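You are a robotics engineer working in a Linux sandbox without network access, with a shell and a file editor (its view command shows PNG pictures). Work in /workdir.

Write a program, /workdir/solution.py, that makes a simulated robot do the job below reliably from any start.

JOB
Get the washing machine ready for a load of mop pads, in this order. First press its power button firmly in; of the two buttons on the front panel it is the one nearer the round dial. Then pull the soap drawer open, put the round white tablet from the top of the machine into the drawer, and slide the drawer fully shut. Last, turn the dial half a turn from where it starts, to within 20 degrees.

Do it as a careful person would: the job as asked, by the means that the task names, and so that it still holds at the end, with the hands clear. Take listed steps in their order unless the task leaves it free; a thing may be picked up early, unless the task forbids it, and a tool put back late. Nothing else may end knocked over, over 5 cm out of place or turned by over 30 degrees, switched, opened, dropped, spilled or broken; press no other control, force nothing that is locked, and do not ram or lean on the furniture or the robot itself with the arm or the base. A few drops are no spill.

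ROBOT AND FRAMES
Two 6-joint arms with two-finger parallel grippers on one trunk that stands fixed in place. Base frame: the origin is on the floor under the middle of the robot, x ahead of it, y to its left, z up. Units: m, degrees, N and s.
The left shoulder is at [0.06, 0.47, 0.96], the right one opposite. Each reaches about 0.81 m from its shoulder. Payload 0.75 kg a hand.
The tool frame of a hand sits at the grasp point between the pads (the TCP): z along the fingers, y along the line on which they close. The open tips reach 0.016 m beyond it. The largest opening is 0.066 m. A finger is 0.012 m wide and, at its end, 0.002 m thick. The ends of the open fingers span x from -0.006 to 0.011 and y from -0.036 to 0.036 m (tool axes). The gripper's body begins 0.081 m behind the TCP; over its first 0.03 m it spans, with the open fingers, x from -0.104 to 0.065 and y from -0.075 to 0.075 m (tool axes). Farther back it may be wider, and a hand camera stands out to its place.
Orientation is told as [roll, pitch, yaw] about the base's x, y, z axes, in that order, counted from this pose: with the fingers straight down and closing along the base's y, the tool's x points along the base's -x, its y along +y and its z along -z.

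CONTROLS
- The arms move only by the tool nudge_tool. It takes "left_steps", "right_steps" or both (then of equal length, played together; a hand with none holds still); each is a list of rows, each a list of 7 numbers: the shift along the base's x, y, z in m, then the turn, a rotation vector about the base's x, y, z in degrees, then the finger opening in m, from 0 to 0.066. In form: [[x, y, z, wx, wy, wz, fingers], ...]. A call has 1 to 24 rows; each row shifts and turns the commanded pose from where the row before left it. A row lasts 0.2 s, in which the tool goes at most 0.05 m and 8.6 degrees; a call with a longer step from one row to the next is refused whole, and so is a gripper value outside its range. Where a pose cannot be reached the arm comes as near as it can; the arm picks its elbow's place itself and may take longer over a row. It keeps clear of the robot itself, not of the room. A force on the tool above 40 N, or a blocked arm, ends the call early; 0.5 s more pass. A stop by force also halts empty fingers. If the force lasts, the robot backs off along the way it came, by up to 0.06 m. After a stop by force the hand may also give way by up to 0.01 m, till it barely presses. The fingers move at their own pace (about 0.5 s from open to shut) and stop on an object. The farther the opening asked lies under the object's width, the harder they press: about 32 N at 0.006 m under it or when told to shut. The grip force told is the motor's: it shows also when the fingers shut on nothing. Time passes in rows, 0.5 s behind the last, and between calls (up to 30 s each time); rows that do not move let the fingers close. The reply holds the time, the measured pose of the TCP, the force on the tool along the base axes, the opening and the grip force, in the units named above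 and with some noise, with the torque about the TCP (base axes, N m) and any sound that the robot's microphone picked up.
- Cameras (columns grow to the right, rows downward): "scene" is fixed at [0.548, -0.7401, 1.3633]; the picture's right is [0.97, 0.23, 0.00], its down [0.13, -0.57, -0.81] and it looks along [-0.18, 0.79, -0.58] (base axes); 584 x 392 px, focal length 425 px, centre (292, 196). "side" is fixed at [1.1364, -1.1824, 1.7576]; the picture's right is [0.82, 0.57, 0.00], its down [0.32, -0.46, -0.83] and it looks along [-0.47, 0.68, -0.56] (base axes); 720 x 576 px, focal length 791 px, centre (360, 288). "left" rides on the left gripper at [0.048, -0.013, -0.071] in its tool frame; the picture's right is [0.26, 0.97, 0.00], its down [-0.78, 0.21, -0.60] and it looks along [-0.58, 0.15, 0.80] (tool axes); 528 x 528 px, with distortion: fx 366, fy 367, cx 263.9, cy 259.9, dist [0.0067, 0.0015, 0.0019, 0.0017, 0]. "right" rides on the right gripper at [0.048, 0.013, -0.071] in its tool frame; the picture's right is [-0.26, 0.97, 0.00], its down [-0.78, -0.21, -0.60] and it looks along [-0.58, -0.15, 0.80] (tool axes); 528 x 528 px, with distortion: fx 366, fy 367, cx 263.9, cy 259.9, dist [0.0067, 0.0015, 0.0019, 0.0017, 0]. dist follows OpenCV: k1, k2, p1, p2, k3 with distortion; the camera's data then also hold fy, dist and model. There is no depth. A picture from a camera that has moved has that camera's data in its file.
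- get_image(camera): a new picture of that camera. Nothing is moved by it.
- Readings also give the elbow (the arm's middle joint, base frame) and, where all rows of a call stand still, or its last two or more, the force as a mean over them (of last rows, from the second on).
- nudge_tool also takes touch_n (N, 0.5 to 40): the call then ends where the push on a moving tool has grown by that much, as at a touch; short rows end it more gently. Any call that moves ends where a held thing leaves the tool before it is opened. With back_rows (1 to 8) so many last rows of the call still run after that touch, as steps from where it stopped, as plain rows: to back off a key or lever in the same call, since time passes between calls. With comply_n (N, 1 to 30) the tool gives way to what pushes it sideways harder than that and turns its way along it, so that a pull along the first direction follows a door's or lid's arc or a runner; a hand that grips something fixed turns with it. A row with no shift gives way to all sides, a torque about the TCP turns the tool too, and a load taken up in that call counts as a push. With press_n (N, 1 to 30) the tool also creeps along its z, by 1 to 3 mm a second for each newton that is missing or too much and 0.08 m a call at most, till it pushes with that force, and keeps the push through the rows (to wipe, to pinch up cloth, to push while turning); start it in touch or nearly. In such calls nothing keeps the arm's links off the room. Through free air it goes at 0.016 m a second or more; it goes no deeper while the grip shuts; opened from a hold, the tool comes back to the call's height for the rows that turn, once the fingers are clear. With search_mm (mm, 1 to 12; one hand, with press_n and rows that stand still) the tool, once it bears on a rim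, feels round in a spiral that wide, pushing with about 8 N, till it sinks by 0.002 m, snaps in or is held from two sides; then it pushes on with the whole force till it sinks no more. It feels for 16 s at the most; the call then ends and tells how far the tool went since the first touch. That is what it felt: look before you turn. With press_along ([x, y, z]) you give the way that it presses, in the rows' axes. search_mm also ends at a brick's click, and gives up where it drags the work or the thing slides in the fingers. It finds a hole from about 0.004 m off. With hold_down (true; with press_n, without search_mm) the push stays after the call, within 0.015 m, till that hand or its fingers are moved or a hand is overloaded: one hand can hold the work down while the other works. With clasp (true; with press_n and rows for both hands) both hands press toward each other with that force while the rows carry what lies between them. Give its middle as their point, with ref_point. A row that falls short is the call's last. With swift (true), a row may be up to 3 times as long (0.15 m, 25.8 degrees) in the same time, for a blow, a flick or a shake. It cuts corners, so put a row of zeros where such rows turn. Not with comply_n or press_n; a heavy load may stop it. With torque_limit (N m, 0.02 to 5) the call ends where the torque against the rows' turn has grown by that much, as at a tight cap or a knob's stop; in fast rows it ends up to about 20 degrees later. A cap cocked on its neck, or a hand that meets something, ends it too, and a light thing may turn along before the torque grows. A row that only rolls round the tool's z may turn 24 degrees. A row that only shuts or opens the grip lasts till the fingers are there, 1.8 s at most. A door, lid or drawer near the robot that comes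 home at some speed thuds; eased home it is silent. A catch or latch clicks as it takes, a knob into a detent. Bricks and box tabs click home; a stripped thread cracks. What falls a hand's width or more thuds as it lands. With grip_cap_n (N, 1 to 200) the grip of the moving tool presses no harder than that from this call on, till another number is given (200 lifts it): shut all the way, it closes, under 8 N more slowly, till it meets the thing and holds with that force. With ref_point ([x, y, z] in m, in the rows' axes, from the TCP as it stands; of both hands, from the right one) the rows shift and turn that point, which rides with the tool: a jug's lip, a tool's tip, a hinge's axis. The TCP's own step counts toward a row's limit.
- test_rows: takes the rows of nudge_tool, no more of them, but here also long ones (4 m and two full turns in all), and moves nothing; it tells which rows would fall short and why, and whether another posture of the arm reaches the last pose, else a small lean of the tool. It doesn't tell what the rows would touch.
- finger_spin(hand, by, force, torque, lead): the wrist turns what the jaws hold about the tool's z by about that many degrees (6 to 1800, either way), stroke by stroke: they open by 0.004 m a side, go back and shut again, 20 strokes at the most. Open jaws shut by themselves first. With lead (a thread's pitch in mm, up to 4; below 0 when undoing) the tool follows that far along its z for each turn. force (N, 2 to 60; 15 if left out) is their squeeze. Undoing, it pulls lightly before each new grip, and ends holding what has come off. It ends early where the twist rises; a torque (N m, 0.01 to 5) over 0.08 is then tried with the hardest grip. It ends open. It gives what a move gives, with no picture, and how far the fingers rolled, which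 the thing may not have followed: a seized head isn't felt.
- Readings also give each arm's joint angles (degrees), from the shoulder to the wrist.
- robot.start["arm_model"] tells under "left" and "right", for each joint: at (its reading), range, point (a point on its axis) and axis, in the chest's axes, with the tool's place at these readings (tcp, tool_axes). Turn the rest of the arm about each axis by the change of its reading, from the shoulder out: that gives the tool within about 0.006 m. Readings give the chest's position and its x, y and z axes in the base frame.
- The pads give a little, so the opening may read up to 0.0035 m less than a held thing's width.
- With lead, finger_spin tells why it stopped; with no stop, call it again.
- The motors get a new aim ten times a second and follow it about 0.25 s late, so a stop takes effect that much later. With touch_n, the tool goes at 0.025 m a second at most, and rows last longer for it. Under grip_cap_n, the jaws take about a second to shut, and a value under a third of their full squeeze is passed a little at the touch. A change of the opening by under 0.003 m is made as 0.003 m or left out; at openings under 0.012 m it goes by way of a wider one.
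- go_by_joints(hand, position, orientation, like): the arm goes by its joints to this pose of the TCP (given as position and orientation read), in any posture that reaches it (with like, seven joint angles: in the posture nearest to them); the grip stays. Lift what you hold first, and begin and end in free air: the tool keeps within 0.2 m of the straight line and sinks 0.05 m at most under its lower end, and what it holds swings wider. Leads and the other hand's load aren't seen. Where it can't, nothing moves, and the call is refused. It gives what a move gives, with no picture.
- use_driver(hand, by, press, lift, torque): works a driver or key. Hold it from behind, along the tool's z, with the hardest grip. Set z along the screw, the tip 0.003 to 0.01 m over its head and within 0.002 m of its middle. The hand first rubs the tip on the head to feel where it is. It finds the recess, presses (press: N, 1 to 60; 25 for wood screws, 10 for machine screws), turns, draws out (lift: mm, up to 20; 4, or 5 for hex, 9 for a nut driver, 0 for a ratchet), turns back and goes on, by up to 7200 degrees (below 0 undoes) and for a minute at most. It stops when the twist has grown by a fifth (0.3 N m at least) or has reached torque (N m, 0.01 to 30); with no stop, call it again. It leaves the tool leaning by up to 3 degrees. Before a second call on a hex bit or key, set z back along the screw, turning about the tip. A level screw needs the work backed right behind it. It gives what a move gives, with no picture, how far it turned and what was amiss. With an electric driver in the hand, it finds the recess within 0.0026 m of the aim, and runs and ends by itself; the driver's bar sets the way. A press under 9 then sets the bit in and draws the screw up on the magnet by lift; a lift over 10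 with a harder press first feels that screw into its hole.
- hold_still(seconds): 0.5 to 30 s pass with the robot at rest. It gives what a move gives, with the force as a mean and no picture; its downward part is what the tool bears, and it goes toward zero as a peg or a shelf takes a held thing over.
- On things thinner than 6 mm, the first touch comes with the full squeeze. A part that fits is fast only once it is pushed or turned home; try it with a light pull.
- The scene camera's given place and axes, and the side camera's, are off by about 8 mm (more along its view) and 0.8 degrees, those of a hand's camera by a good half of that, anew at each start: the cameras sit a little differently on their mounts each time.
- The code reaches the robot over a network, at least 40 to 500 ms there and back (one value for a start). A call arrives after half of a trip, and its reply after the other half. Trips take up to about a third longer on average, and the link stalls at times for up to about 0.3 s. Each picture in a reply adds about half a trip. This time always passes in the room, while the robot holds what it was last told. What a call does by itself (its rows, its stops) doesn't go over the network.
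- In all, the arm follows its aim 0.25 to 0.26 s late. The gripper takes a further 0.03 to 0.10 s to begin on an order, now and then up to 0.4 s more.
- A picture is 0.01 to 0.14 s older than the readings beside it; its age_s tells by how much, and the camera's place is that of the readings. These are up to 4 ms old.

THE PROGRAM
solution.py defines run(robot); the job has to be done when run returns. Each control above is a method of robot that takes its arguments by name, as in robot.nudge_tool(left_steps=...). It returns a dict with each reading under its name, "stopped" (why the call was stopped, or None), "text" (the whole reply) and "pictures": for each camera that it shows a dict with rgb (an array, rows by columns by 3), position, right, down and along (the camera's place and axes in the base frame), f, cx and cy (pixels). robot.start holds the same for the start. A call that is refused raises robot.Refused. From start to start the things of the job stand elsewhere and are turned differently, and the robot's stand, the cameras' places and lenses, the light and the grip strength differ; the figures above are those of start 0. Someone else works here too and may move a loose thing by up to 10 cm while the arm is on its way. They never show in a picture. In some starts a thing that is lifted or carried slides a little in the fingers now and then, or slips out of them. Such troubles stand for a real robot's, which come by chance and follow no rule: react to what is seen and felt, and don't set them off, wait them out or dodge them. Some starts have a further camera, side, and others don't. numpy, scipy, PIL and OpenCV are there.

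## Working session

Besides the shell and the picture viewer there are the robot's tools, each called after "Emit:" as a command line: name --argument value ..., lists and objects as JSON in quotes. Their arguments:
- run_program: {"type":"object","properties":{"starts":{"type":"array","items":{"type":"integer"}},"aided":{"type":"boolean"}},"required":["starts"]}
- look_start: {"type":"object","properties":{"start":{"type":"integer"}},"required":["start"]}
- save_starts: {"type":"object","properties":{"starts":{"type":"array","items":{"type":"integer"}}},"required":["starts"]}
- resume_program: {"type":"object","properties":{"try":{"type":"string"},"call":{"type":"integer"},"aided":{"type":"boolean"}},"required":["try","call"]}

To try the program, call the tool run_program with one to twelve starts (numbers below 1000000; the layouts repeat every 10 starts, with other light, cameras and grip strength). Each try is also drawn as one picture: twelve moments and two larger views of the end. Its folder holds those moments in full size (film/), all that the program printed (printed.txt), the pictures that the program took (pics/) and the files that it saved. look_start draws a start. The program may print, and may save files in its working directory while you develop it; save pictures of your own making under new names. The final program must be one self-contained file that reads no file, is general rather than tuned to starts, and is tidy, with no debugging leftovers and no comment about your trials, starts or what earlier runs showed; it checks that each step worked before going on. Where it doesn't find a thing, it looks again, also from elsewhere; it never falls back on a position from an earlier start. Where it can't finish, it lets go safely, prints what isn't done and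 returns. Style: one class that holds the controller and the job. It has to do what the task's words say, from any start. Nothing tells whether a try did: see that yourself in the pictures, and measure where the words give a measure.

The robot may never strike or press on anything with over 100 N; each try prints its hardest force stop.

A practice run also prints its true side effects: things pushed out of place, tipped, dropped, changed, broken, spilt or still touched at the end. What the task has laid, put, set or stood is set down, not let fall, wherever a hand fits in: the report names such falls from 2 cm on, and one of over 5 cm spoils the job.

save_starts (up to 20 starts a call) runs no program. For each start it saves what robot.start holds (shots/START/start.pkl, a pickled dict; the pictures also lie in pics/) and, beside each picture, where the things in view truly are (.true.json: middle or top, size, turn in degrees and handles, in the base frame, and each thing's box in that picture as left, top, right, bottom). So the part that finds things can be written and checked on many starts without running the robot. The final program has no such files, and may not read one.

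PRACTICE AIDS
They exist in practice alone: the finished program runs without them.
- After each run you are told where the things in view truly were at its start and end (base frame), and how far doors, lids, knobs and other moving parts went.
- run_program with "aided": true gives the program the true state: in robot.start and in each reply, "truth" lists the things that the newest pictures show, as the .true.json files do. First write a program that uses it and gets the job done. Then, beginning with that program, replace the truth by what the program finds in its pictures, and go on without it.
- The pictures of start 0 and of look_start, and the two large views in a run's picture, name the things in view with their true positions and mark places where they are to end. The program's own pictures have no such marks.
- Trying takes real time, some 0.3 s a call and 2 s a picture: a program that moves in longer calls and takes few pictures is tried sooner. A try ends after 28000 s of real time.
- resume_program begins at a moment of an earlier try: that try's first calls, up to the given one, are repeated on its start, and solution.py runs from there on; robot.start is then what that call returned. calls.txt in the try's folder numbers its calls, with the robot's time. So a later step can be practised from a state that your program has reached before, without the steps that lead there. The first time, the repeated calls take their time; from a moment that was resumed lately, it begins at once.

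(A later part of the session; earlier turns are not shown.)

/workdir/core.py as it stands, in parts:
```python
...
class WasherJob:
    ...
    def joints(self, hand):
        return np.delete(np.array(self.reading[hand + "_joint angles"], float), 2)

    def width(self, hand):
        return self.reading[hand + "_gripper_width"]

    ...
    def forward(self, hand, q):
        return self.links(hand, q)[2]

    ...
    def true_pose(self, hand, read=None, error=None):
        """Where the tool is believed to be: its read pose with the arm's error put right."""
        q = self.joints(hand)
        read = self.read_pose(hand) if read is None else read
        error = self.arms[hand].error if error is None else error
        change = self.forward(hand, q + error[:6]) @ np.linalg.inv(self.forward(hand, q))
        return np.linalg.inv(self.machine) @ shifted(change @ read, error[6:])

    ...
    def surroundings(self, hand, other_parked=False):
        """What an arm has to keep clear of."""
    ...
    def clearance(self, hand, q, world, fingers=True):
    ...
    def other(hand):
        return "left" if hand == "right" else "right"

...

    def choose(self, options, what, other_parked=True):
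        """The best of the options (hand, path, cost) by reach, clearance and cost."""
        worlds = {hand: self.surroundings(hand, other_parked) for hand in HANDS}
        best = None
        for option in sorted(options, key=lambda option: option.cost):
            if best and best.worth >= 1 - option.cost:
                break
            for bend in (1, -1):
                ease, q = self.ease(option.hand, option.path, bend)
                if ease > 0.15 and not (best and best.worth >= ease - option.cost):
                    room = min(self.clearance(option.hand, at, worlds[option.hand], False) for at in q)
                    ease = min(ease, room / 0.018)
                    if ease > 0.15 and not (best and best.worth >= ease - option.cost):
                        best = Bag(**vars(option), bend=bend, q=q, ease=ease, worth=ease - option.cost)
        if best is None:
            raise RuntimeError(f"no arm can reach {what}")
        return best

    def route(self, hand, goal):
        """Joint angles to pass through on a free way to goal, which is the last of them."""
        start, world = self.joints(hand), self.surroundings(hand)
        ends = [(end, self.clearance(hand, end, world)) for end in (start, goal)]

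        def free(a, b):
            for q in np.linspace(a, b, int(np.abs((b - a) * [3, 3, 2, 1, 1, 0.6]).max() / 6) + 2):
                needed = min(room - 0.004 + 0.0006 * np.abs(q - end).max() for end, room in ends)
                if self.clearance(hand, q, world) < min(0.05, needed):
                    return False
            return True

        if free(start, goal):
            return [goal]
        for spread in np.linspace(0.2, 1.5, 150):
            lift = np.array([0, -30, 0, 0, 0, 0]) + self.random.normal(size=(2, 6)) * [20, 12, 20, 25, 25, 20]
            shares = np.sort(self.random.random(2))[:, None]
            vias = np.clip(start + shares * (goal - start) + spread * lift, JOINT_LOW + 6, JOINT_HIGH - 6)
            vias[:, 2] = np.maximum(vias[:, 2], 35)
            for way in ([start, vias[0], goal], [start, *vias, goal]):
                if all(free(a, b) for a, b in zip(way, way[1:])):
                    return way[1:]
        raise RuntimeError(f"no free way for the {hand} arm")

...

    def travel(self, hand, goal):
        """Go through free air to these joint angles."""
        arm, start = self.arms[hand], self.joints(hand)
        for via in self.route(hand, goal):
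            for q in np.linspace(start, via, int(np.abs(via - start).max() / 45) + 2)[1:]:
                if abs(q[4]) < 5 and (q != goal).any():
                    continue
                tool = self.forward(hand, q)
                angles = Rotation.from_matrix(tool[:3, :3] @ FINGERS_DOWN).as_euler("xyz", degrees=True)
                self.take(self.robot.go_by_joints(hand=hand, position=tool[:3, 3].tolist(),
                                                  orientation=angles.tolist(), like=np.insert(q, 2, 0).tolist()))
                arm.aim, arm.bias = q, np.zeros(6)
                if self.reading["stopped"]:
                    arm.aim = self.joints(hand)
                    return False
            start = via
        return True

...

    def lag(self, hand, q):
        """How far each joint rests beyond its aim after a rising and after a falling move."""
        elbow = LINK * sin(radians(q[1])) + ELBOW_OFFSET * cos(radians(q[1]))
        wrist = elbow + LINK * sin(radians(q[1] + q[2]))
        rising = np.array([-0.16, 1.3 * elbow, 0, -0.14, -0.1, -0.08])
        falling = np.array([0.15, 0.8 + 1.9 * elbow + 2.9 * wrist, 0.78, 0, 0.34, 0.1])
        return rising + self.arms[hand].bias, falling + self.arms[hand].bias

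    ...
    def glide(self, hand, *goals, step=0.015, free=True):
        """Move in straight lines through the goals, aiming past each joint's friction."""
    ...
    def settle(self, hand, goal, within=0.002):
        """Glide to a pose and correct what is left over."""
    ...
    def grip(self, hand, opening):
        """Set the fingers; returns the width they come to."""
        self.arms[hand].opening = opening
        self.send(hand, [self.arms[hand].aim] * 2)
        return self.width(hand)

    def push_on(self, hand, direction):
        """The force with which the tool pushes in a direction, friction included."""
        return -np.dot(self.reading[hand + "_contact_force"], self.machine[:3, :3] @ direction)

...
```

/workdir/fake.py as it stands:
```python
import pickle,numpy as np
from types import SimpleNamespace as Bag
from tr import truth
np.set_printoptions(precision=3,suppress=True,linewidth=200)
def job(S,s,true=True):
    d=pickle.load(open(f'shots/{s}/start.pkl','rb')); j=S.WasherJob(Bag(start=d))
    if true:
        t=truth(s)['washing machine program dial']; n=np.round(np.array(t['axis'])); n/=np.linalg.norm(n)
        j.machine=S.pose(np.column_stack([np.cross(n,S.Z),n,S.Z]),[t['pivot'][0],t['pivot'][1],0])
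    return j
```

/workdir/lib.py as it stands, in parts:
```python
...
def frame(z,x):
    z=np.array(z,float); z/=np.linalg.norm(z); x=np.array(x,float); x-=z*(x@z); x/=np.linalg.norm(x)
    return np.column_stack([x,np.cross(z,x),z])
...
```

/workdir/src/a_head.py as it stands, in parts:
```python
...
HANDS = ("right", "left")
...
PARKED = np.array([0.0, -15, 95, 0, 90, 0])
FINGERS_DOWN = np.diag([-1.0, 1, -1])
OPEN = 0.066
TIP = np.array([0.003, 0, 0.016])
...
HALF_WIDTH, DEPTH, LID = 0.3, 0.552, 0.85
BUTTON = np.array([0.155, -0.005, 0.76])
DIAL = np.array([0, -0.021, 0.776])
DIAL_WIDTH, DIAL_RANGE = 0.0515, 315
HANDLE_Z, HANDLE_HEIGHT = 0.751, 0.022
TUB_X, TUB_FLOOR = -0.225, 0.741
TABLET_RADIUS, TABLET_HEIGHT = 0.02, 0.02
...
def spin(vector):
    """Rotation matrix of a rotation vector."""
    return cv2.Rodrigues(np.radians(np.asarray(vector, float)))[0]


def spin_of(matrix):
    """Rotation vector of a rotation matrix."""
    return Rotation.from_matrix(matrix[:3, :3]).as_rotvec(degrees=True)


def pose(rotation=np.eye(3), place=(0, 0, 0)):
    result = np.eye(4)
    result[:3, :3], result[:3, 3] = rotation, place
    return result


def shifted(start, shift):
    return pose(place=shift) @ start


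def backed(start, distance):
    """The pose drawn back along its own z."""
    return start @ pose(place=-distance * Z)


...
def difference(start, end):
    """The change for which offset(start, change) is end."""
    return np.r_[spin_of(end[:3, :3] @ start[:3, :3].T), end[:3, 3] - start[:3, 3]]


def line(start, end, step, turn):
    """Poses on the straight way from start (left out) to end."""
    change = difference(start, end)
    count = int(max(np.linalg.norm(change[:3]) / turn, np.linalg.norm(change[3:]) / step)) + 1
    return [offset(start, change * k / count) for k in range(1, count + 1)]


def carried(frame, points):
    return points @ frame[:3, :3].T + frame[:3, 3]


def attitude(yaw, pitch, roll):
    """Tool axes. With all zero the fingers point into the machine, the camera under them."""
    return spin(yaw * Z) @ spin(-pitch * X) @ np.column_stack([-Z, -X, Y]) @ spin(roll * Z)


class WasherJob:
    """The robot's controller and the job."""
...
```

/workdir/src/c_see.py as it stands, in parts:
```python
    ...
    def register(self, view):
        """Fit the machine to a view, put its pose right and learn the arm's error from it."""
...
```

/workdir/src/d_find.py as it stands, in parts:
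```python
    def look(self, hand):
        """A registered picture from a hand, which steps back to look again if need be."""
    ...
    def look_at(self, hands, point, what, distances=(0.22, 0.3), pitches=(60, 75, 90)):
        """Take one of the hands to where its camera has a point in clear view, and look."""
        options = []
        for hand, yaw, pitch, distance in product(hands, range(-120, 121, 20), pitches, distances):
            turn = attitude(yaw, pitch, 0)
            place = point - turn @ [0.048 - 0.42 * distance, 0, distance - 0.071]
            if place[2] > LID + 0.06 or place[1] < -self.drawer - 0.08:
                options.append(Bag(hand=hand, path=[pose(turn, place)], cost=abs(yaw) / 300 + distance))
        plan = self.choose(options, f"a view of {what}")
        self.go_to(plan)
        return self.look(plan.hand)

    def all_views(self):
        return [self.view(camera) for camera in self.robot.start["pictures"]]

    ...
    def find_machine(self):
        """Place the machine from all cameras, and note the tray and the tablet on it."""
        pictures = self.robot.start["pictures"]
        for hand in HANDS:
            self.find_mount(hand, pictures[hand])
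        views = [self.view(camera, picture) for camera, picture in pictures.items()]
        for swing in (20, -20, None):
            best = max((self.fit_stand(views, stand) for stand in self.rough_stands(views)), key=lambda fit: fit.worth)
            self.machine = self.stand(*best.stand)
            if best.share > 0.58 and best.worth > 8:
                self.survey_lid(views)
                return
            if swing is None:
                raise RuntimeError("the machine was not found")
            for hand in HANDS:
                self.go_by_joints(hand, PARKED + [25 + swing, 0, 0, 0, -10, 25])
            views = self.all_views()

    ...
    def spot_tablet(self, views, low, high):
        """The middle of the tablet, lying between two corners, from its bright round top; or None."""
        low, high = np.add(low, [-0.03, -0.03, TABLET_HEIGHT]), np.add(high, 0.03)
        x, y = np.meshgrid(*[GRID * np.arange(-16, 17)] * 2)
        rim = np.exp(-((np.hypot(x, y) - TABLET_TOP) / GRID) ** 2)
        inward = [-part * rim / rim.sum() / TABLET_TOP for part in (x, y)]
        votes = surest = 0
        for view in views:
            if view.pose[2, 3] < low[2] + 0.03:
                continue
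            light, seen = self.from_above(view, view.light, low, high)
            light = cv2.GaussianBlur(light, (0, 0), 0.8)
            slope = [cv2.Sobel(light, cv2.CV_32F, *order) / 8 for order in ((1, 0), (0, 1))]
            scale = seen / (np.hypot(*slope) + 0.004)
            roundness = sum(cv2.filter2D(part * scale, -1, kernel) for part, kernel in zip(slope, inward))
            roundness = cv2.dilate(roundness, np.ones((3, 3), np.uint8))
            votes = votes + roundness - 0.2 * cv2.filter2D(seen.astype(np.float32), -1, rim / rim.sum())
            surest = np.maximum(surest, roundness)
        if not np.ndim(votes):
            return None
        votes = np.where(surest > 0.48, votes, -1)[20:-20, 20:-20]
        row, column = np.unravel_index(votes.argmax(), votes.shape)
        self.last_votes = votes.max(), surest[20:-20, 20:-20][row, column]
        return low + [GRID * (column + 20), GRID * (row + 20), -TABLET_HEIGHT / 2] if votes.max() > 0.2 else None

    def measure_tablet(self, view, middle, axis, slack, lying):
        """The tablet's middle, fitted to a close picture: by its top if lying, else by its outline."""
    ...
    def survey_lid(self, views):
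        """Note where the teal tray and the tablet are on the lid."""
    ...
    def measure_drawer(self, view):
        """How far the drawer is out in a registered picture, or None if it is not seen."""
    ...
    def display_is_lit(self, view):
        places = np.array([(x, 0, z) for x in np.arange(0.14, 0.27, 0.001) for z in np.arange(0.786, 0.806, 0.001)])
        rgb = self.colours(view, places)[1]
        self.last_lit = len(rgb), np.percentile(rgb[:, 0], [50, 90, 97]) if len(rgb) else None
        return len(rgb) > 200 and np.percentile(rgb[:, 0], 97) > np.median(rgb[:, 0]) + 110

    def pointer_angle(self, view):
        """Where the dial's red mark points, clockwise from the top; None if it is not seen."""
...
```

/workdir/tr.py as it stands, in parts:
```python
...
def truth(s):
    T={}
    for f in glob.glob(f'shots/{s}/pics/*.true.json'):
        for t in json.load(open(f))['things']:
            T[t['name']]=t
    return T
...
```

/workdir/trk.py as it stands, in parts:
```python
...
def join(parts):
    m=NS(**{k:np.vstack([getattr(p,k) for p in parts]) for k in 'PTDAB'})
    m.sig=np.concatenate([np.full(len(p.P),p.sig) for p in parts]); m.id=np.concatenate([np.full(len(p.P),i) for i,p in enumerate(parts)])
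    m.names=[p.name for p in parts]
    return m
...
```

```bash
cd /workdir/src && python - <<'EOF'
s=open('b_kin.py').read()
a=s.index("    def choose("); b=s.index("    def route(")
s=s[:a]+'''    def best_of(self, options, bends=(1, -1), fingers=False):
        """The best of the options (hand, path, cost) by reach, clearance and cost; None if none will do."""
        worlds = {hand: self.surroundings(hand, other_parked=True) for hand in HANDS}
        best = None
        for option, bend in product(sorted(options, key=lambda option: option.cost), bends):
            needed = max(0.15, best.worth + option.cost if best else 0)
            if needed >= 1:
                break
            ease, q = self.ease(option.hand, option.path, bend)
            if ease > needed:
                room = min(self.clearance(option.hand, at, worlds[option.hand], fingers) for at in q)
                ease = min(ease, room / (0.04 if fingers else 0.016))
            if ease > needed:
                best = Bag(**vars(option), bend=bend, q=q, ease=ease, worth=ease - option.cost)
        return best

    def choose(self, options, what, **limits):
        plan = self.best_of(options, **limits)
        if plan is None:
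            raise RuntimeError(f"no arm can reach {what}")
        return plan

'''+s[b:]
s=s.replace("def route(self, hand, goal):","def route(self, hand, goal, direct=True):").replace("        if free(start, goal):\n            return [goal]","        if direct and free(start, goal):\n            return [goal]")
a=s.index("    def travel("); b=s.index("    def lag(")
s=s[:a]+'''    def go_by_joints(self, hand, goal):
        """Go straight to these joint angles, in short legs. False if stopped on the way."""
        arm, start = self.arms[hand], self.joints(hand)
        legs = np.linspace(start, goal, int(np.abs((goal - start) / [40, 40, 40, 70, 70, 90]).max()) + 2)
        for q in [q for q in legs[1:-1] if abs(q[4]) > 5] + [goal]:
            tool = self.forward(hand, q)
            angles = Rotation.from_matrix(tool[:3, :3] @ FINGERS_DOWN).as_euler("xyz", degrees=True)
            self.take(self.robot.go_by_joints(hand=hand, position=tool[:3, 3].tolist(),
                                              orientation=angles.tolist(), like=np.insert(q, 2, 0).tolist()))
            arm.aim, arm.bias = q, np.zeros(6)
            if self.reading["stopped"]:
                arm.aim = self.joints(hand)
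                return False
        return True

    def travel(self, hand, goal):
        """Go through free air to these joint angles, by another way if the first does not work."""
        for attempt in range(4):
            try:
                if all(self.go_by_joints(hand, via) for via in self.route(hand, goal, attempt == 0)):
                    return
            except self.robot.Refused:
                continue
            if self.has_lost_tablet(hand):
                return
        raise RuntimeError(f"the {hand} arm cannot get through")

    def has_lost_tablet(self, hand):
        return self.arms[hand].holds and self.width(hand) < 0.015

    def park(self, hand):
        if np.abs(self.joints(hand) - PARKED).max() > 5:
            self.travel(hand, PARKED)

    def go_to(self, plan):
        """Take the plan's hand to the start of its path, with the other one out of the way."""
        self.park(self.other(plan.hand))
        if not self.arms[plan.hand].holds and self.width(plan.hand) < OPEN - 0.003:
            self.grip(plan.hand, OPEN)
        self.travel(plan.hand, plan.q[0])

    def close_in(self, plan):
        """Go to the path's first pose and then its second, looking at both."""
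        self.go_to(plan)
        self.look(plan.hand)
        for _ in range(3):
            self.settle(plan.hand, plan.path[1])
            view = self.look(plan.hand)
            if np.linalg.norm(difference(self.true_pose(plan.hand), plan.path[1])[3:]) < 0.005:
                break
        return view

'''+s[b:]
s+='''    def press(self, hand, touch, firmly, beyond):
        """Creep in along y from just short of the touch pose, till the push has grown by firmly."""
        self.settle(hand, shifted(touch, -0.012 * Y))
        self.glide(hand, shifted(touch, -0.008 * Y), step=0.002)
        idle = self.push_on(hand, Y)
        for depth in np.arange(-0.006, beyond, 0.0015):
            moved = self.glide(hand, shifted(touch, depth * Y), free=False)
            if not moved or self.push_on(hand, Y) - idle > firmly:
                return True
        return False

'''
open('b_kin.py','w').write(s)
s=open('d_find.py').read()
s=s.replace('plan = self.choose(options, f"a view of {what}")','plan = self.choose(options, f"a view of {what}", fingers=True)')
s=s.replace("best.share > 0.58 and best.worth > 8","best.share > 0.65 and best.worth > 10").replace("surest > 0.48","surest > 0.55")
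s=s.replace("roundness = cv2.dilate(roundness, np.ones((3, 3), np.uint8))","roundness = 0.9 * cv2.dilate(roundness, np.ones((3, 3), np.uint8)) + 0.1 * roundness")
open('d_find.py','w').write(s)
EOF
cat > e_job.py <<'EOF'
    # ---- The power button ----

    def plan_power(self):
        options = []
        for hand, yaw, pitch in product(HANDS, range(-40, 41, 10), (12, 20, 28, 36)):
            turn = attitude(yaw, pitch, 0)
            touch = pose(turn, BUTTON - turn @ (TIP - 0.001 * X))
            path = [shifted(backed(touch, 0.11), 0.02 * Z), backed(touch, 0.05), touch, shifted(touch, 0.008 * Y)]
            options.append(Bag(hand=hand, path=path, cost=np.hypot(yaw, pitch) / 70))
        return self.choose(options, "the power button")

    def press_power(self):
        for _ in range(3):
            plan = self.plan_power()
            self.close_in(plan)
            self.grip(plan.hand, 0)
            self.press(plan.hand, plan.path[2], 16, 0.014)
            self.glide(plan.hand, shifted(plan.path[2], -0.02 * Y), plan.path[1])
            self.grip(plan.hand, OPEN)
            self.glide(plan.hand, plan.path[0])
            if self.display_is_lit(self.look(plan.hand)):
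                return
        raise RuntimeError("the display does not light up")

    # ---- The drawer ----

    @staticmethod
    def tips_toward(turn, direction, opening):
        """How far the fingertips' corners reach from the TCP in a direction."""
        corners = TIP + np.array(list(product((-0.005, 0.005), (-opening / 2 - 0.002, opening / 2 + 0.002), [0])))
        return (corners @ turn.T @ direction).max()

    def plan_pull(self):
        options = []
        for hand, yaw, pitch, roll, x, out in product(HANDS, range(-42, 43, 7), (0, 8, 16), (-90, 90),
                                                      (-0.152, -0.185, -0.218), (0.19, 0.18, 0.17)):
            turn = attitude(yaw, pitch, roll)
            place = np.array([x, 0, HANDLE_Z]) - turn @ (0.003, 0, 0.006)
            place[1] = -self.drawer - 0.004 - self.tips_toward(turn, Y, 0.048)
            hold = pose(turn, place)
            pulled = shifted(hold, (self.drawer - out) * Y)
            path = [shifted(backed(hold, 0.09), 0.03 * Z), backed(hold, 0.045), hold, pulled, backed(pulled, 0.028)]
            if self.drawer > 0.06:
                path[0] = shifted(backed(hold, 0.045), 0.05 * Z)
            options.append(Bag(hand=hand, path=path, out=out, cost=np.hypot(yaw, 1.5 * pitch) / 90 + 20 * (0.19 - out)))
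        return self.choose(options, "the drawer's handle")

    def pull_drawer(self):
        """Pinch the handle and pull, each stretch starting from where the runner has taken the hand."""
        plan = self.plan_pull()
        hand = plan.hand
        self.close_in(plan)
        self.grip(hand, 0.048)
        self.settle(hand, shifted(plan.path[2], -0.008 * Y))
        self.glide(hand, plan.path[2], step=0.004)
        if abs(self.grip(hand, 0) - HANDLE_HEIGHT) < 0.009:
            shut_at = self.true_pose(hand)[1, 3] + self.drawer
            for _ in range(10):
                stretch = shifted(self.true_pose(hand), -min(plan.out - self.drawer, 0.035) * Y)
                moved = self.glide(hand, stretch, step=0.008, free=False)
                if self.width(hand) < HANDLE_HEIGHT / 2:
                    break
                self.drawer = max(0, shut_at - self.true_pose(hand)[1, 3])
                if not moved or self.drawer > plan.out - 0.004:
                    break
        self.grip(hand, 0.048)
        self.glide(hand, backed(self.true_pose(hand), 0.028), step=0.008)

    def check_drawer(self, hands):
        """Look down at the drawer and note how far it is out."""
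        for pitches in ((75, 90), (60,)):
            view = self.look_at(hands, np.array([-0.19, -self.drawer / 2 - 0.01, 0.8]), "the drawer", pitches=pitches)
            out = self.measure_drawer(view)
            if out is not None:
                self.drawer = out
                return view
        raise RuntimeError("the drawer is not seen")

    def open_drawer(self):
        for _ in range(3):
            self.pull_drawer()
            self.check_drawer(HANDS)
            if self.drawer > 0.16:
                return
        raise RuntimeError("the drawer does not come out far enough")

    def plan_push(self):
        out, self.drawer = self.drawer, 0.0
        options = []
        for hand, yaw, pitch, x in product(HANDS, range(-40, 41, 10), (15, 25, 35, 45), (-0.12, -0.185, -0.25)):
            turn = attitude(yaw, pitch, 0)
            place = np.array([x, 0, 0.797]) - turn @ TIP
            place[1] = -self.tips_toward(turn, Y, 0)
            home = pose(turn, place)
            ready = shifted(home, -(out + 0.02) * Y)
            path = [shifted(ready, 0.05 * Z - 0.02 * Y), ready, home, shifted(home, 0.008 * Y)]
            options.append(Bag(hand=hand, path=path, cost=np.hypot(yaw, pitch) / 100 + abs(x + 0.185)))
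        plan = self.best_of(options)
        self.drawer = out
        if plan is None:
            raise RuntimeError("no arm can reach the drawer's front")
        return plan

    def shut_drawer(self):
        for _ in range(3):
            plan = self.plan_push()
            hand, home = plan.hand, plan.path[2]
            self.go_to(plan)
            self.look(hand)
            self.grip(hand, 0)
            self.settle(hand, plan.path[1], 0.004)
            self.glide(hand, shifted(home, -0.015 * Y), step=0.007, free=False)
            self.press(hand, home, 14, 0.016)
            self.drawer = max(0, home[1, 3] - self.true_pose(hand)[1, 3])
            self.glide(hand, shifted(self.true_pose(hand), -0.05 * Y))
            self.check_drawer([hand])
            if self.drawer < 0.005:
                self.drawer = 0.0
                return
        raise RuntimeError("the drawer does not shut")

    # ---- The tablet ----

    def find_tablet(self):
        """Find the tablet on the lid, looking from other places if it is not in view."""
        self.survey_lid(self.all_views())
        for hand, x in (("right", 0.15), ("left", -0.15), ("right", -0.1), ("left", 0.1)):
            if self.tablet is not None:
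                return
            try:
                view = self.look_at([hand], np.array([x, 0.2, LID]), "the lid", (0.25, 0.35, 0.45), (60, 75))
            except RuntimeError:
                continue
            self.survey_lid([view] + [self.view(camera) for camera in self.robot.start["pictures"] if camera != hand])
        if self.tablet is None:
            raise RuntimeError("the tablet is not on the lid")

    def hold_on(self, turn, middle):
        """The tool pose with these axes that has the lying tablet between the pads."""
        hold = pose(turn, middle - turn @ TIP)
        gap = hold[2, 3] - self.tips_toward(turn, -Z, 0) - (middle[2] - TABLET_HEIGHT / 2)
        return backed(hold, (gap - 0.0035) / turn[2, 2])

    def plan_pick(self, hand):
        options = []
        for yaw, pitch in product(range(-180, 180, 15), (90, 80, 70, 62, 55, 49, 43, 37, 30, 22)):
            hold = self.hold_on(attitude(yaw, pitch, 0), self.tablet)
            cost = (90 - pitch) / 100
            if self.tray is not None:
                fingers = carried(hold, np.array([(0, y, z) for y in (-0.04, 0.04) for z in (0.016, -0.02)]))[:, :2]
                gap = np.maximum(self.tray[0] - fingers, fingers - self.tray[1]).max(1).min()
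                cost += 40 * max(0, 0.015 - abs(gap))
            path = [shifted(backed(hold, 0.05), 0.035 * Z), backed(hold, 0.04), hold, shifted(hold, 0.035 * Z)]
            options.append(Bag(hand=hand, path=path, cost=cost))
        return self.best_of(options, bends=(1,)) or self.best_of(options, bends=(-1,))

    def plan_place(self, hand, held):
        """Where the hand sets the tablet down; held is the tablet's pose in the tool's frame."""
        options = []
        for side, twist, lean, nod in product((-90, 90), (0, -8, 8), range(-32, 33, 8), (0, 5)):
            turn = spin(nod * X) @ spin(twist * Z) @ attitude(side, 90 - lean, 0)
            tilt = acos(min(1, abs((turn @ held[:3, 2])[2])))
            height = TABLET_RADIUS * sin(tilt) + TABLET_HEIGHT / 2 * cos(tilt) + 0.003
            middle = np.array([TUB_X + 0.015 * turn[0, 2], -self.drawer / 2, TUB_FLOOR + height])
            down = pose(turn, middle - turn @ held[:3, 3])
            mouth = backed(down, 0.035)
            path = [shifted(mouth, 0.08 * Z), shifted(mouth, 0.035 * Z), mouth, down]
            cost = tilt / 2 + (lean / 45) ** 2 + abs(twist) / 80 + nod / 50
            options.append(Bag(hand=hand, path=path, cost=cost))
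        return self.best_of(options)

    def held_pose(self, tool, middle):
        return np.linalg.inv(tool) @ pose(place=middle)

    def plan_tablet(self):
        """The pick for a hand that can also reach the drawer or, failing that, for any hand."""
        plans = []
        for plan in filter(None, map(self.plan_pick, HANDS)):
            place = self.plan_place(plan.hand, self.held_pose(plan.path[2], self.tablet))
            plans.append((min(plan.worth, place.worth) if place else plan.worth - 1.5, plan))
        if not plans:
            raise RuntimeError("no arm can reach the tablet")
        return max(plans, key=lambda item: item[0])[1]

    def sight_tablet(self, hand):
        """Measure the lying tablet from a hand close by. False if it is no longer where it was."""
        view = self.view(hand)
        self.register(view)
        rough = self.spot_tablet([view], (-HALF_WIDTH, 0, LID), (HALF_WIDTH, DEPTH, LID))
        middle = None if rough is None else self.measure_tablet(view, rough, Z, (0.004, 0.004, 0.002), True)
        stayed = middle is not None and np.linalg.norm(middle - self.tablet) < 0.02
        self.tablet = middle
        return stayed

    def pick_tablet(self):
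        """Lift the tablet off the lid; returns the hand that holds it, or None."""
        if self.tablet is None:
            self.find_tablet()
        plan = self.plan_tablet()
        hand, turn, arm = plan.hand, plan.path[2][:3, :3], self.arms[plan.hand]
        self.go_to(plan)
        for distance in (0.04, 0):
            if not self.sight_tablet(hand):
                break
            self.settle(hand, backed(self.hold_on(turn, self.tablet), distance + 0.01))
        else:
            hold = self.hold_on(turn, self.tablet)
            self.glide(hand, hold, step=0.004)
            arm.holds = abs(self.grip(hand, 0) - 2 * TABLET_RADIUS) < 0.006
            arm.held = self.held_pose(self.true_pose(hand), self.tablet)
            arm.held[1, 3], self.tablet = 0, None
            if arm.holds:
                self.glide(hand, shifted(hold, 0.035 * Z), step=0.008)
                return hand
            self.grip(hand, OPEN)
        self.glide(hand, plan.path[0])
        return None

    def plan_handover(self, giver):
        """Poses in the air for both hands, the taker's fingers across the giver's."""
        taker, held = self.other(giver), self.arms[giver].held
        side, from_base = 1 if giver == "right" else -1, np.linalg.inv(self.machine)
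        best = None
        for x, y, yaw, pitch, roll in product((0.4, 0.47), (-0.06, 0.06), (10, 25, 40), (-20, 0, 20), range(0, 360, 45)):
            give = from_base @ pose(attitude(-side * yaw + 90 - 90 * side, pitch, roll), (x, y, LID + 0.19))
            give_ease, give_q = max((self.ease(giver, [give, backed(give, 0.06)], bend) for bend in (1, -1)), key=lambda item: item[0])
            if give_ease < 0.8:
                continue
            tablet = give @ held
            axis, across = tablet[:3, 2] * -np.sign(held[2, 2]), give[:3, 1]
            for way, bend in product((1, -1), (1, -1)):
                turn = np.column_stack([way * across, way * np.cross(axis, across), axis])
                take = pose(turn, tablet[:3, 3] - turn @ (0.003, 0, 0.009))
                ease, q = self.ease(taker, [backed(take, 0.1), take], bend)
                worth = min(ease, give_ease) - abs(give_q[0, 4]) / 1000 - (abs(q[0, 4]) / 1000 if ease > 0 else 0)
                if ease > 0.3 and (best is None or worth > best.worth):
                    best = Bag(give=give, give_q=give_q[0], turn=turn, take_q=q[0], worth=worth)
        if best is None:
            raise RuntimeError("the hands cannot meet")
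        return best

    def hand_over(self, giver):
        """Pass the tablet to the other hand; returns the hand that has it afterwards."""
        taker, plan = self.other(giver), self.plan_handover(giver)
        self.grip(taker, OPEN)
        self.travel(giver, plan.give_q)
        if self.has_lost_tablet(giver):
            return giver
        self.travel(taker, plan.take_q)
        tablet = self.true_pose(giver) @ self.arms[giver].held
        middle = tablet[:3, 3]
        for _ in range(3):
            for distance, slack in ((0.05, 0.01), (0.025, 0.003)):
                seen = self.measure_tablet(self.view(taker), middle, tablet[:3, 2], np.full(3, slack), False)
                if seen is None or self.has_lost_tablet(giver):
                    break
                middle = seen
                take = pose(plan.turn, middle - plan.turn @ (0.003, 0, 0.009))
                self.settle(taker, backed(take, distance))
            else:
                self.glide(taker, take, step=0.005)
                if abs(self.grip(taker, 0) - 2 * TABLET_RADIUS) < 0.006:
                    self.arms[giver].holds, self.arms[taker].holds = False, True
                    self.arms[taker].held = pose(place=(0.003, 0, 0.009))
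                    self.grip(giver, OPEN)
                    self.glide(giver, backed(self.true_pose(giver), 0.06))
                    return taker
                self.grip(taker, OPEN)
            self.glide(taker, backed(self.true_pose(taker), 0.03))
            if self.has_lost_tablet(giver):
                return giver
        raise RuntimeError("the tablet cannot be passed to the other hand")

    def carry(self, plan):
        """Carry the tablet to the start of a path, low over the lid as far as the arm can."""
        hand, here, options = plan.hand, self.true_pose(plan.hand), []
        if here[1, 3] > 0:
            for yaw, pitch, x in product(range(-180, 180, 15), (80, 65, 55, 45), (TUB_X, -0.16)):
                via = pose(attitude(yaw, pitch, 0), (x, 0.03, max(here[2, 3], LID + 0.05)))
                turning = sum(np.linalg.norm(difference(via, end)[:3]) for end in (here, plan.path[0]))
                path = [here] + line(here, via, 0.1, 30) + line(via, plan.path[0], 0.06, 30)
                options.append(Bag(hand=hand, path=path, cost=turning / 400 + x - TUB_X))
        low = self.best_of(options, bends=(plan.bend,)) if np.sign(self.joints(hand)[4]) == plan.bend else None
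        self.park(self.other(hand))
        if not (low and self.glide(hand, *low.path[1:])) and not self.has_lost_tablet(hand):
            self.travel(hand, plan.q[0])

    def set_down(self, plan):
        """Lower the tablet into the drawer and let go of it there."""
        hand = plan.hand
        self.carry(plan)
        for goal in plan.path[1:3]:
            if self.has_lost_tablet(hand):
                return
            self.register(self.view(hand))
            self.settle(hand, goal, 0.003)
        self.glide(hand, plan.path[3], step=0.004)
        self.arms[hand].holds = False
        self.grip(hand, 2 * TABLET_RADIUS + 0.009)
        self.glide(hand, *plan.path[2::-1], step=0.01)

    def tablet_is_in_drawer(self, hand):
        low = np.array([TUB_X - 0.025, 0.04 - self.drawer, TUB_FLOOR])
        high = np.array([TUB_X + 0.025, 0.17 - self.drawer, TUB_FLOOR])
        for pitches in ((90, 100), (75, 110)):
            view = self.look_at([hand], (low + high) / 2, "the drawer", (0.2, 0.26), pitches)
            if self.spot_tablet([view], low, high) is not None:
                return True
        return False

    def load_tablet(self):
        self.tablet = None
        for _ in range(6):
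            hand = self.pick_tablet()
            if hand is None:
                continue
            plan = self.plan_place(hand, self.arms[hand].held)
            if plan is None and not self.has_lost_tablet(hand):
                hand = self.hand_over(hand)
                plan = self.plan_place(hand, self.arms[hand].held)
            if not self.has_lost_tablet(hand):
                if plan is None:
                    raise RuntimeError("no arm can reach into the drawer")
                self.set_down(plan)
            self.arms[hand].holds = False
            if self.tablet_is_in_drawer(hand):
                return
        raise RuntimeError("the tablet does not get into the drawer")

    # ---- The dial ----

    @staticmethod
    def round_dial(start, angle):
        return pose(place=DIAL) @ pose(spin(angle * Y)) @ pose(place=-DIAL) @ start

    def plan_stroke(self, angle):
        """A grip on the dial, along its axis or leaning off it, for all of the angle or an even part."""
        options = []
        for hand, lean, roll, parts in product(HANDS, (0, -10, 10, -18, 18, -25, 25, -31, 31, -37, 37),
                                               range(0, 360, 15), (1, 2, 3, 4, 6)):
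            turn = attitude(0, lean, 0)
            place = DIAL - turn @ (0.003 * abs(lean) / 37, 0, 0.008)
            place[1] = -0.0045 - self.tips_toward(turn, Y, OPEN)
            hold, stroke = self.round_dial(pose(turn, place), roll), angle / parts
            turning = [self.round_dial(hold, part) for part in np.linspace(0, stroke, int(abs(stroke) / 30) + 2)]
            path = [backed(hold, 0.09), backed(hold, 0.04), *turning, backed(turning[-1], 0.04)]
            if parts == 1 or abs(stroke) > 25:
                options.append(Bag(hand=hand, path=path, stroke=stroke, cost=abs(lean) / 60 + parts / 25))
        return self.choose(options, "the dial")

    def read_dial(self, hand):
        """The dial's angle, seen from where the hand is or else from farther back."""
        for _ in range(3):
            angle = self.pointer_angle(self.look(hand))
            if angle is not None:
                return angle
            self.glide(hand, backed(self.true_pose(hand), 0.025))
        raise RuntimeError("the dial's mark is not seen")

    def turn_dial(self):
        start, turned, wanted = None, 0, 180
        for _ in range(10):
            plan = self.plan_stroke(wanted - turned)
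            hand = plan.hand
            self.close_in(plan)
            if start is None:
                start = self.read_dial(hand)
                if (start + 20) % 360 - 20 + wanted > DIAL_RANGE + 10:
                    wanted = -wanted
                    continue
            self.settle(hand, backed(plan.path[2], 0.008))
            self.glide(hand, plan.path[2], step=0.004)
            if abs(self.grip(hand, 0) - DIAL_WIDTH) < 0.006:
                hold = self.true_pose(hand)
                angles = np.linspace(0, plan.stroke, int(abs(plan.stroke) / 5) + 2)[1:]
                self.glide(hand, *(self.round_dial(hold, angle) for angle in angles), free=False)
            self.grip(hand, OPEN)
            self.glide(hand, backed(self.true_pose(hand), 0.04))
            expected = turned + plan.stroke / 2
            turned = expected + (self.read_dial(hand) - start - expected + 180) % 360 - 180
            if abs(wanted - turned) < 9:
                return
        raise RuntimeError(f"the dial has turned by {abs(turned):.0f} degrees")

    # ---- The job ----

    def hands_clear(self):
        """Let go, back off and park both arms."""
        for hand in HANDS:
            self.park(hand)

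    def run(self):
        steps = [("find the machine", self.find_machine), ("press the power button", self.press_power),
                 ("open the soap drawer", self.open_drawer), ("put the tablet into the drawer", self.load_tablet),
                 ("shut the drawer", self.shut_drawer), ("turn the dial half a turn", self.turn_dial)]
        while steps:
            try:
                steps[0][1]()
            except (RuntimeError, self.robot.Refused) as trouble:
                print(f"Stopped because {trouble}. Not done: {', '.join(name for name, _ in steps)}.")
                break
            print(f"Done: {steps.pop(0)[0]}.")
        self.hands_clear()

EOF
cat > z_end.py <<'EOF'

def run(robot):
    WasherJob(robot).run()
EOF
cd .. && cat > build.sh <<'EOF'
cd /workdir; cat src/a_head.py src/b_kin.py src/c_see.py src/d_find.py src/e_job.py src/z_end.py > core.py
if [ "$1" = final ]; then cp core.py solution.py; else cat core.py src/debug.py > solution.py; fi
EOF
touch src/debug.py; sh build.sh; cat > t_plan.py <<'EOF'
import core as S, time, sys, numpy as np
from fake import *
def ang(T):
    z=T[:3,2]; yaw=np.degrees(np.arctan2(-z[0],z[1])); pitch=np.degrees(-np.arcsin(z[2])); 
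    return 'yaw%4.0f pitch%3.0f roll%4.0f p%s'%(yaw,pitch,S.spin_of(S.attitude(yaw,pitch,0).T@T[:3,:3])[2],T[:3,3].round(3))
def show(n,p,k,t):
    print('  ',n,'NONE' if p is None else '%s b%d ease %.2f worth %.2f %s q%s %s %.1fs'%(p.hand,p.bend,p.ease,p.worth,ang(p.path[k]),p.q[k].round(0),{a:b for a,b in vars(p).items() if a in('out','stroke')},time.time()-t))
def tr(n,f,k):
    t=time.time()
    try: p=f()
    except RuntimeError as e: p=None
    show(n,p,k,t); return p
if __name__=='__main__':
  for s in map(int,sys.argv[1:]):
    j=job(S,s); T=truth(s); print(s)
    j.tablet=S.carried(np.linalg.inv(j.machine),np.array(T['laundry tablet']['centre']))
    if s in(0,2,8):
        tr('power',j.plan_power,2); p=tr('pull',j.plan_pull,2); tr('dial',lambda:j.plan_stroke(180),2); j.drawer=p.out; tr('push',j.plan_push,2)
    else: j.drawer=0.18
    p=tr('pick',j.plan_tablet,2); held=j.held_pose(p.path[2],j.tablet)
    q=tr('place',lambda:j.plan_place(p.hand,held),3)
    if q is None:
        j.arms[p.hand].held=held; t=time.time(); h=j.plan_handover(p.hand); print(h.worth,h.give_q,h.take_q,ang(h.give),time.time()-t)
        tr('place',lambda:j.plan_place(j.other(p.hand),S.pose(place=(0.003,0,0.009))),3)
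EOF
python t_plan.py 0 1 2 3 4 5 6 7 8 9
```

```text
0
   power right b1 ease 1.00 worth 0.83 yaw  -0 pitch 12 roll   0 p[ 0.155 -0.02   0.765] q[  10.   63.   80.  132.   49. -152.] {} 0.0s
   pull right b1 ease 1.00 worth 0.73 yaw  21 pitch  8 roll  90 p[-0.147 -0.023  0.752] q[ 39.  60.  98. 149.  63. -79.] {'out': 0.19} 0.2s
   dial right b-1 ease 1.00 worth 0.96 yaw  -0 pitch -0 roll-150 p[ 0.    -0.02   0.776] q[  28.   61.   97.  -19.  -69. -143.] {'stroke': 180.0} 0.4s
   push right b-1 ease 1.00 worth 0.69 yaw  -0 pitch 25 roll   0 p[-0.12  -0.015  0.806] q[ 45.  42. 105.  -0. -32.   0.] {} 0.0s
   pick left b1 ease 1.00 worth 0.90 yaw-135 pitch 80 roll   0 p[-0.212  0.117  0.871] q[ 36.  47.  54.   8.  74. -55.] {} 0.1s
   place left b1 ease 0.72 worth 0.67 yaw -90 pitch 82 roll   0 p[-0.221 -0.095  0.765] q[61. 56. 57. -3. 59. 17.] {} 0.0s
1
   pick right b1 ease 1.00 worth 0.59 yaw -30 pitch 49 roll   0 p[0.134 0.048 0.871] q[ 26.  54.  48. -11.  38.  17.] {} 0.1s
   place right b1 ease 1.00 worth 0.58 yaw -82 pitch 82 roll  -0 p[-0.222 -0.09   0.775] q[ 59.  48.  70.  -9.  63. 100.] {} 0.0s
2
   power right b1 ease 1.00 worth 0.68 yaw -10 pitch 20 roll   0 p[ 0.153 -0.019  0.767] q[  17.   63.   70.  142.   28. -152.] {} 0.0s
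   pull right b-1 ease 1.00 worth 0.80 yaw  14 pitch  8 roll  90 p[-0.148 -0.023  0.752] q[ 42.  63.  87. -20. -54. 100.] {'out': 0.19} 0.2s
   dial right b-1 ease 1.00 worth 0.96 yaw  -0 pitch -0 roll-165 p[ 0.    -0.02   0.776] q[  30.   65.   84.  -18.  -60. -156.] {'stroke': 180.0} 0.4s
   push right b-1 ease 1.00 worth 0.79 yaw  -0 pitch 15 roll   0 p[-0.12  -0.016  0.804] q[ 45.  52.  93.  -0. -39.   0.] {} 0.0s
   pick right b1 ease 1.00 worth 0.59 yaw -30 pitch 49 roll   0 p[0.056 0.02  0.871] q[ 34.  55.  47. -19.  40.  29.] {} 0.0s
   place right b1 ease 1.00 worth 0.68 yaw  90 pitch 82 roll   0 p[-0.228 -0.095  0.775] q[ 53.  57.  52.   8.  70. -85.] {} 0.0s
3
   pick right b1 ease 1.00 worth 0.65 yaw -45 pitch 55 roll   0 p[0.074 0.037 0.871] q[ 34.  54.  46. -24.  52.  44.] {} 0.1s
   place right b1 ease 0.98 worth 0.61 yaw -82 pitch 82 roll  -0 p[-0.222 -0.09   0.774] q[ 59.  49.  70.  -9.  63. 100.] {} 0.0s
4
   pick right b1 ease 1.00 worth 0.72 yaw -45 pitch 62 roll   0 p[0.017 0.021 0.871] q[ 38.  51.  50. -20.  58.  45.] {} 0.1s
   place right b1 ease 0.94 worth 0.63 yaw  82 pitch 82 roll   0 p[-0.228 -0.09   0.772] q[ 54.  47.  74.   9.  57. -78.] {} 0.0s
5
   pick left b1 ease 1.00 worth 0.72 yaw -90 pitch 62 roll   0 p[-0.146  0.148  0.871] q[ 31.  50.  51.   9.  52. -18.] {} 0.1s
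   place left b1 ease 0.94 worth 0.63 yaw -82 pitch 82 roll  -0 p[-0.222 -0.09   0.772] q[56. 52. 63. -3. 57. 20.] {} 0.0s
6
   pick left b1 ease 1.00 worth 0.59 yaw -75 pitch 49 roll   0 p[-0.137  0.337  0.871] q[ 20.  55.  46.  11.  39. -16.] {} 0.0s
   place left b1 ease 1.00 worth 0.58 yaw -82 pitch 82 roll  -0 p[-0.222 -0.09   0.775] q[61. 54. 58. -4. 61. 25.] {} 0.0s
7
   pick right b1 ease 1.00 worth 0.65 yaw  15 pitch 55 roll   0 p[-0.256  0.067  0.871] q[56. 53. 47.  3. 44. -6.] {} 0.1s
   place right b1 ease 0.98 worth 0.61 yaw -82 pitch 82 roll  -0 p[-0.222 -0.09   0.774] q[ 59.  48.  70.  -9.  63. 100.] {} 0.0s
8
   power right b1 ease 1.00 worth 0.83 yaw  -0 pitch 12 roll   0 p[ 0.155 -0.02   0.765] q[  35.   62.   80. -133.   49.  153.] {} 0.0s
   pull left b-1 ease 0.94 worth 0.73 yaw -14 pitch  8 roll -90 p[-0.222 -0.023  0.752] q[ 32.  65.  82.  23. -51.  77.] {'out': 0.19} 0.1s
   dial right b-1 ease 0.57 worth -0.18 yaw  17 pitch 26 roll  34 p[ 0.003 -0.019  0.781] q[ 42.  67.  54.  85. -22. -39.] {'stroke': 30.0} 0.8s
   push left b1 ease 1.00 worth 0.85 yaw  -0 pitch 15 roll   0 p[-0.185 -0.016  0.804] q[  40.   61.   70. -116.   43.  136.] {} 0.0s
   pick right b1 ease 1.00 worth 0.65 yaw  -0 pitch 55 roll   0 p[0.17  0.022 0.871] q[ 26.  54.  46. -20.  49.  35.] {} 0.0s
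   place NONE
0.9167041084199965 [ 42.625   6.056 112.551 107.934  22.085  17.733] [ 31.424  18.288 103.68  101.956  61.211 104.629] yaw  65 pitch 20 roll 135 p[ 0.015 -0.266  1.04 ] 0.15204262733459473
   place left b1 ease 0.76 worth 0.66 yaw -90 pitch 82 roll   0 p[-0.221 -0.095  0.766] q[ 28.  61.  47.   8.  69. -65.] {} 0.0s
9
   pick left b1 ease 1.00 worth 0.80 yaw-120 pitch 70 roll   0 p[-0.19   0.175  0.871] q[ 29.  48.  53.  16.  65. -50.] {} 0.1s
   place left b1 ease 0.78 worth 0.64 yaw -90 pitch 82 roll   0 p[-0.221 -0.09   0.769] q[61. 55. 58. -2. 59. 17.] {} 0.0s
```

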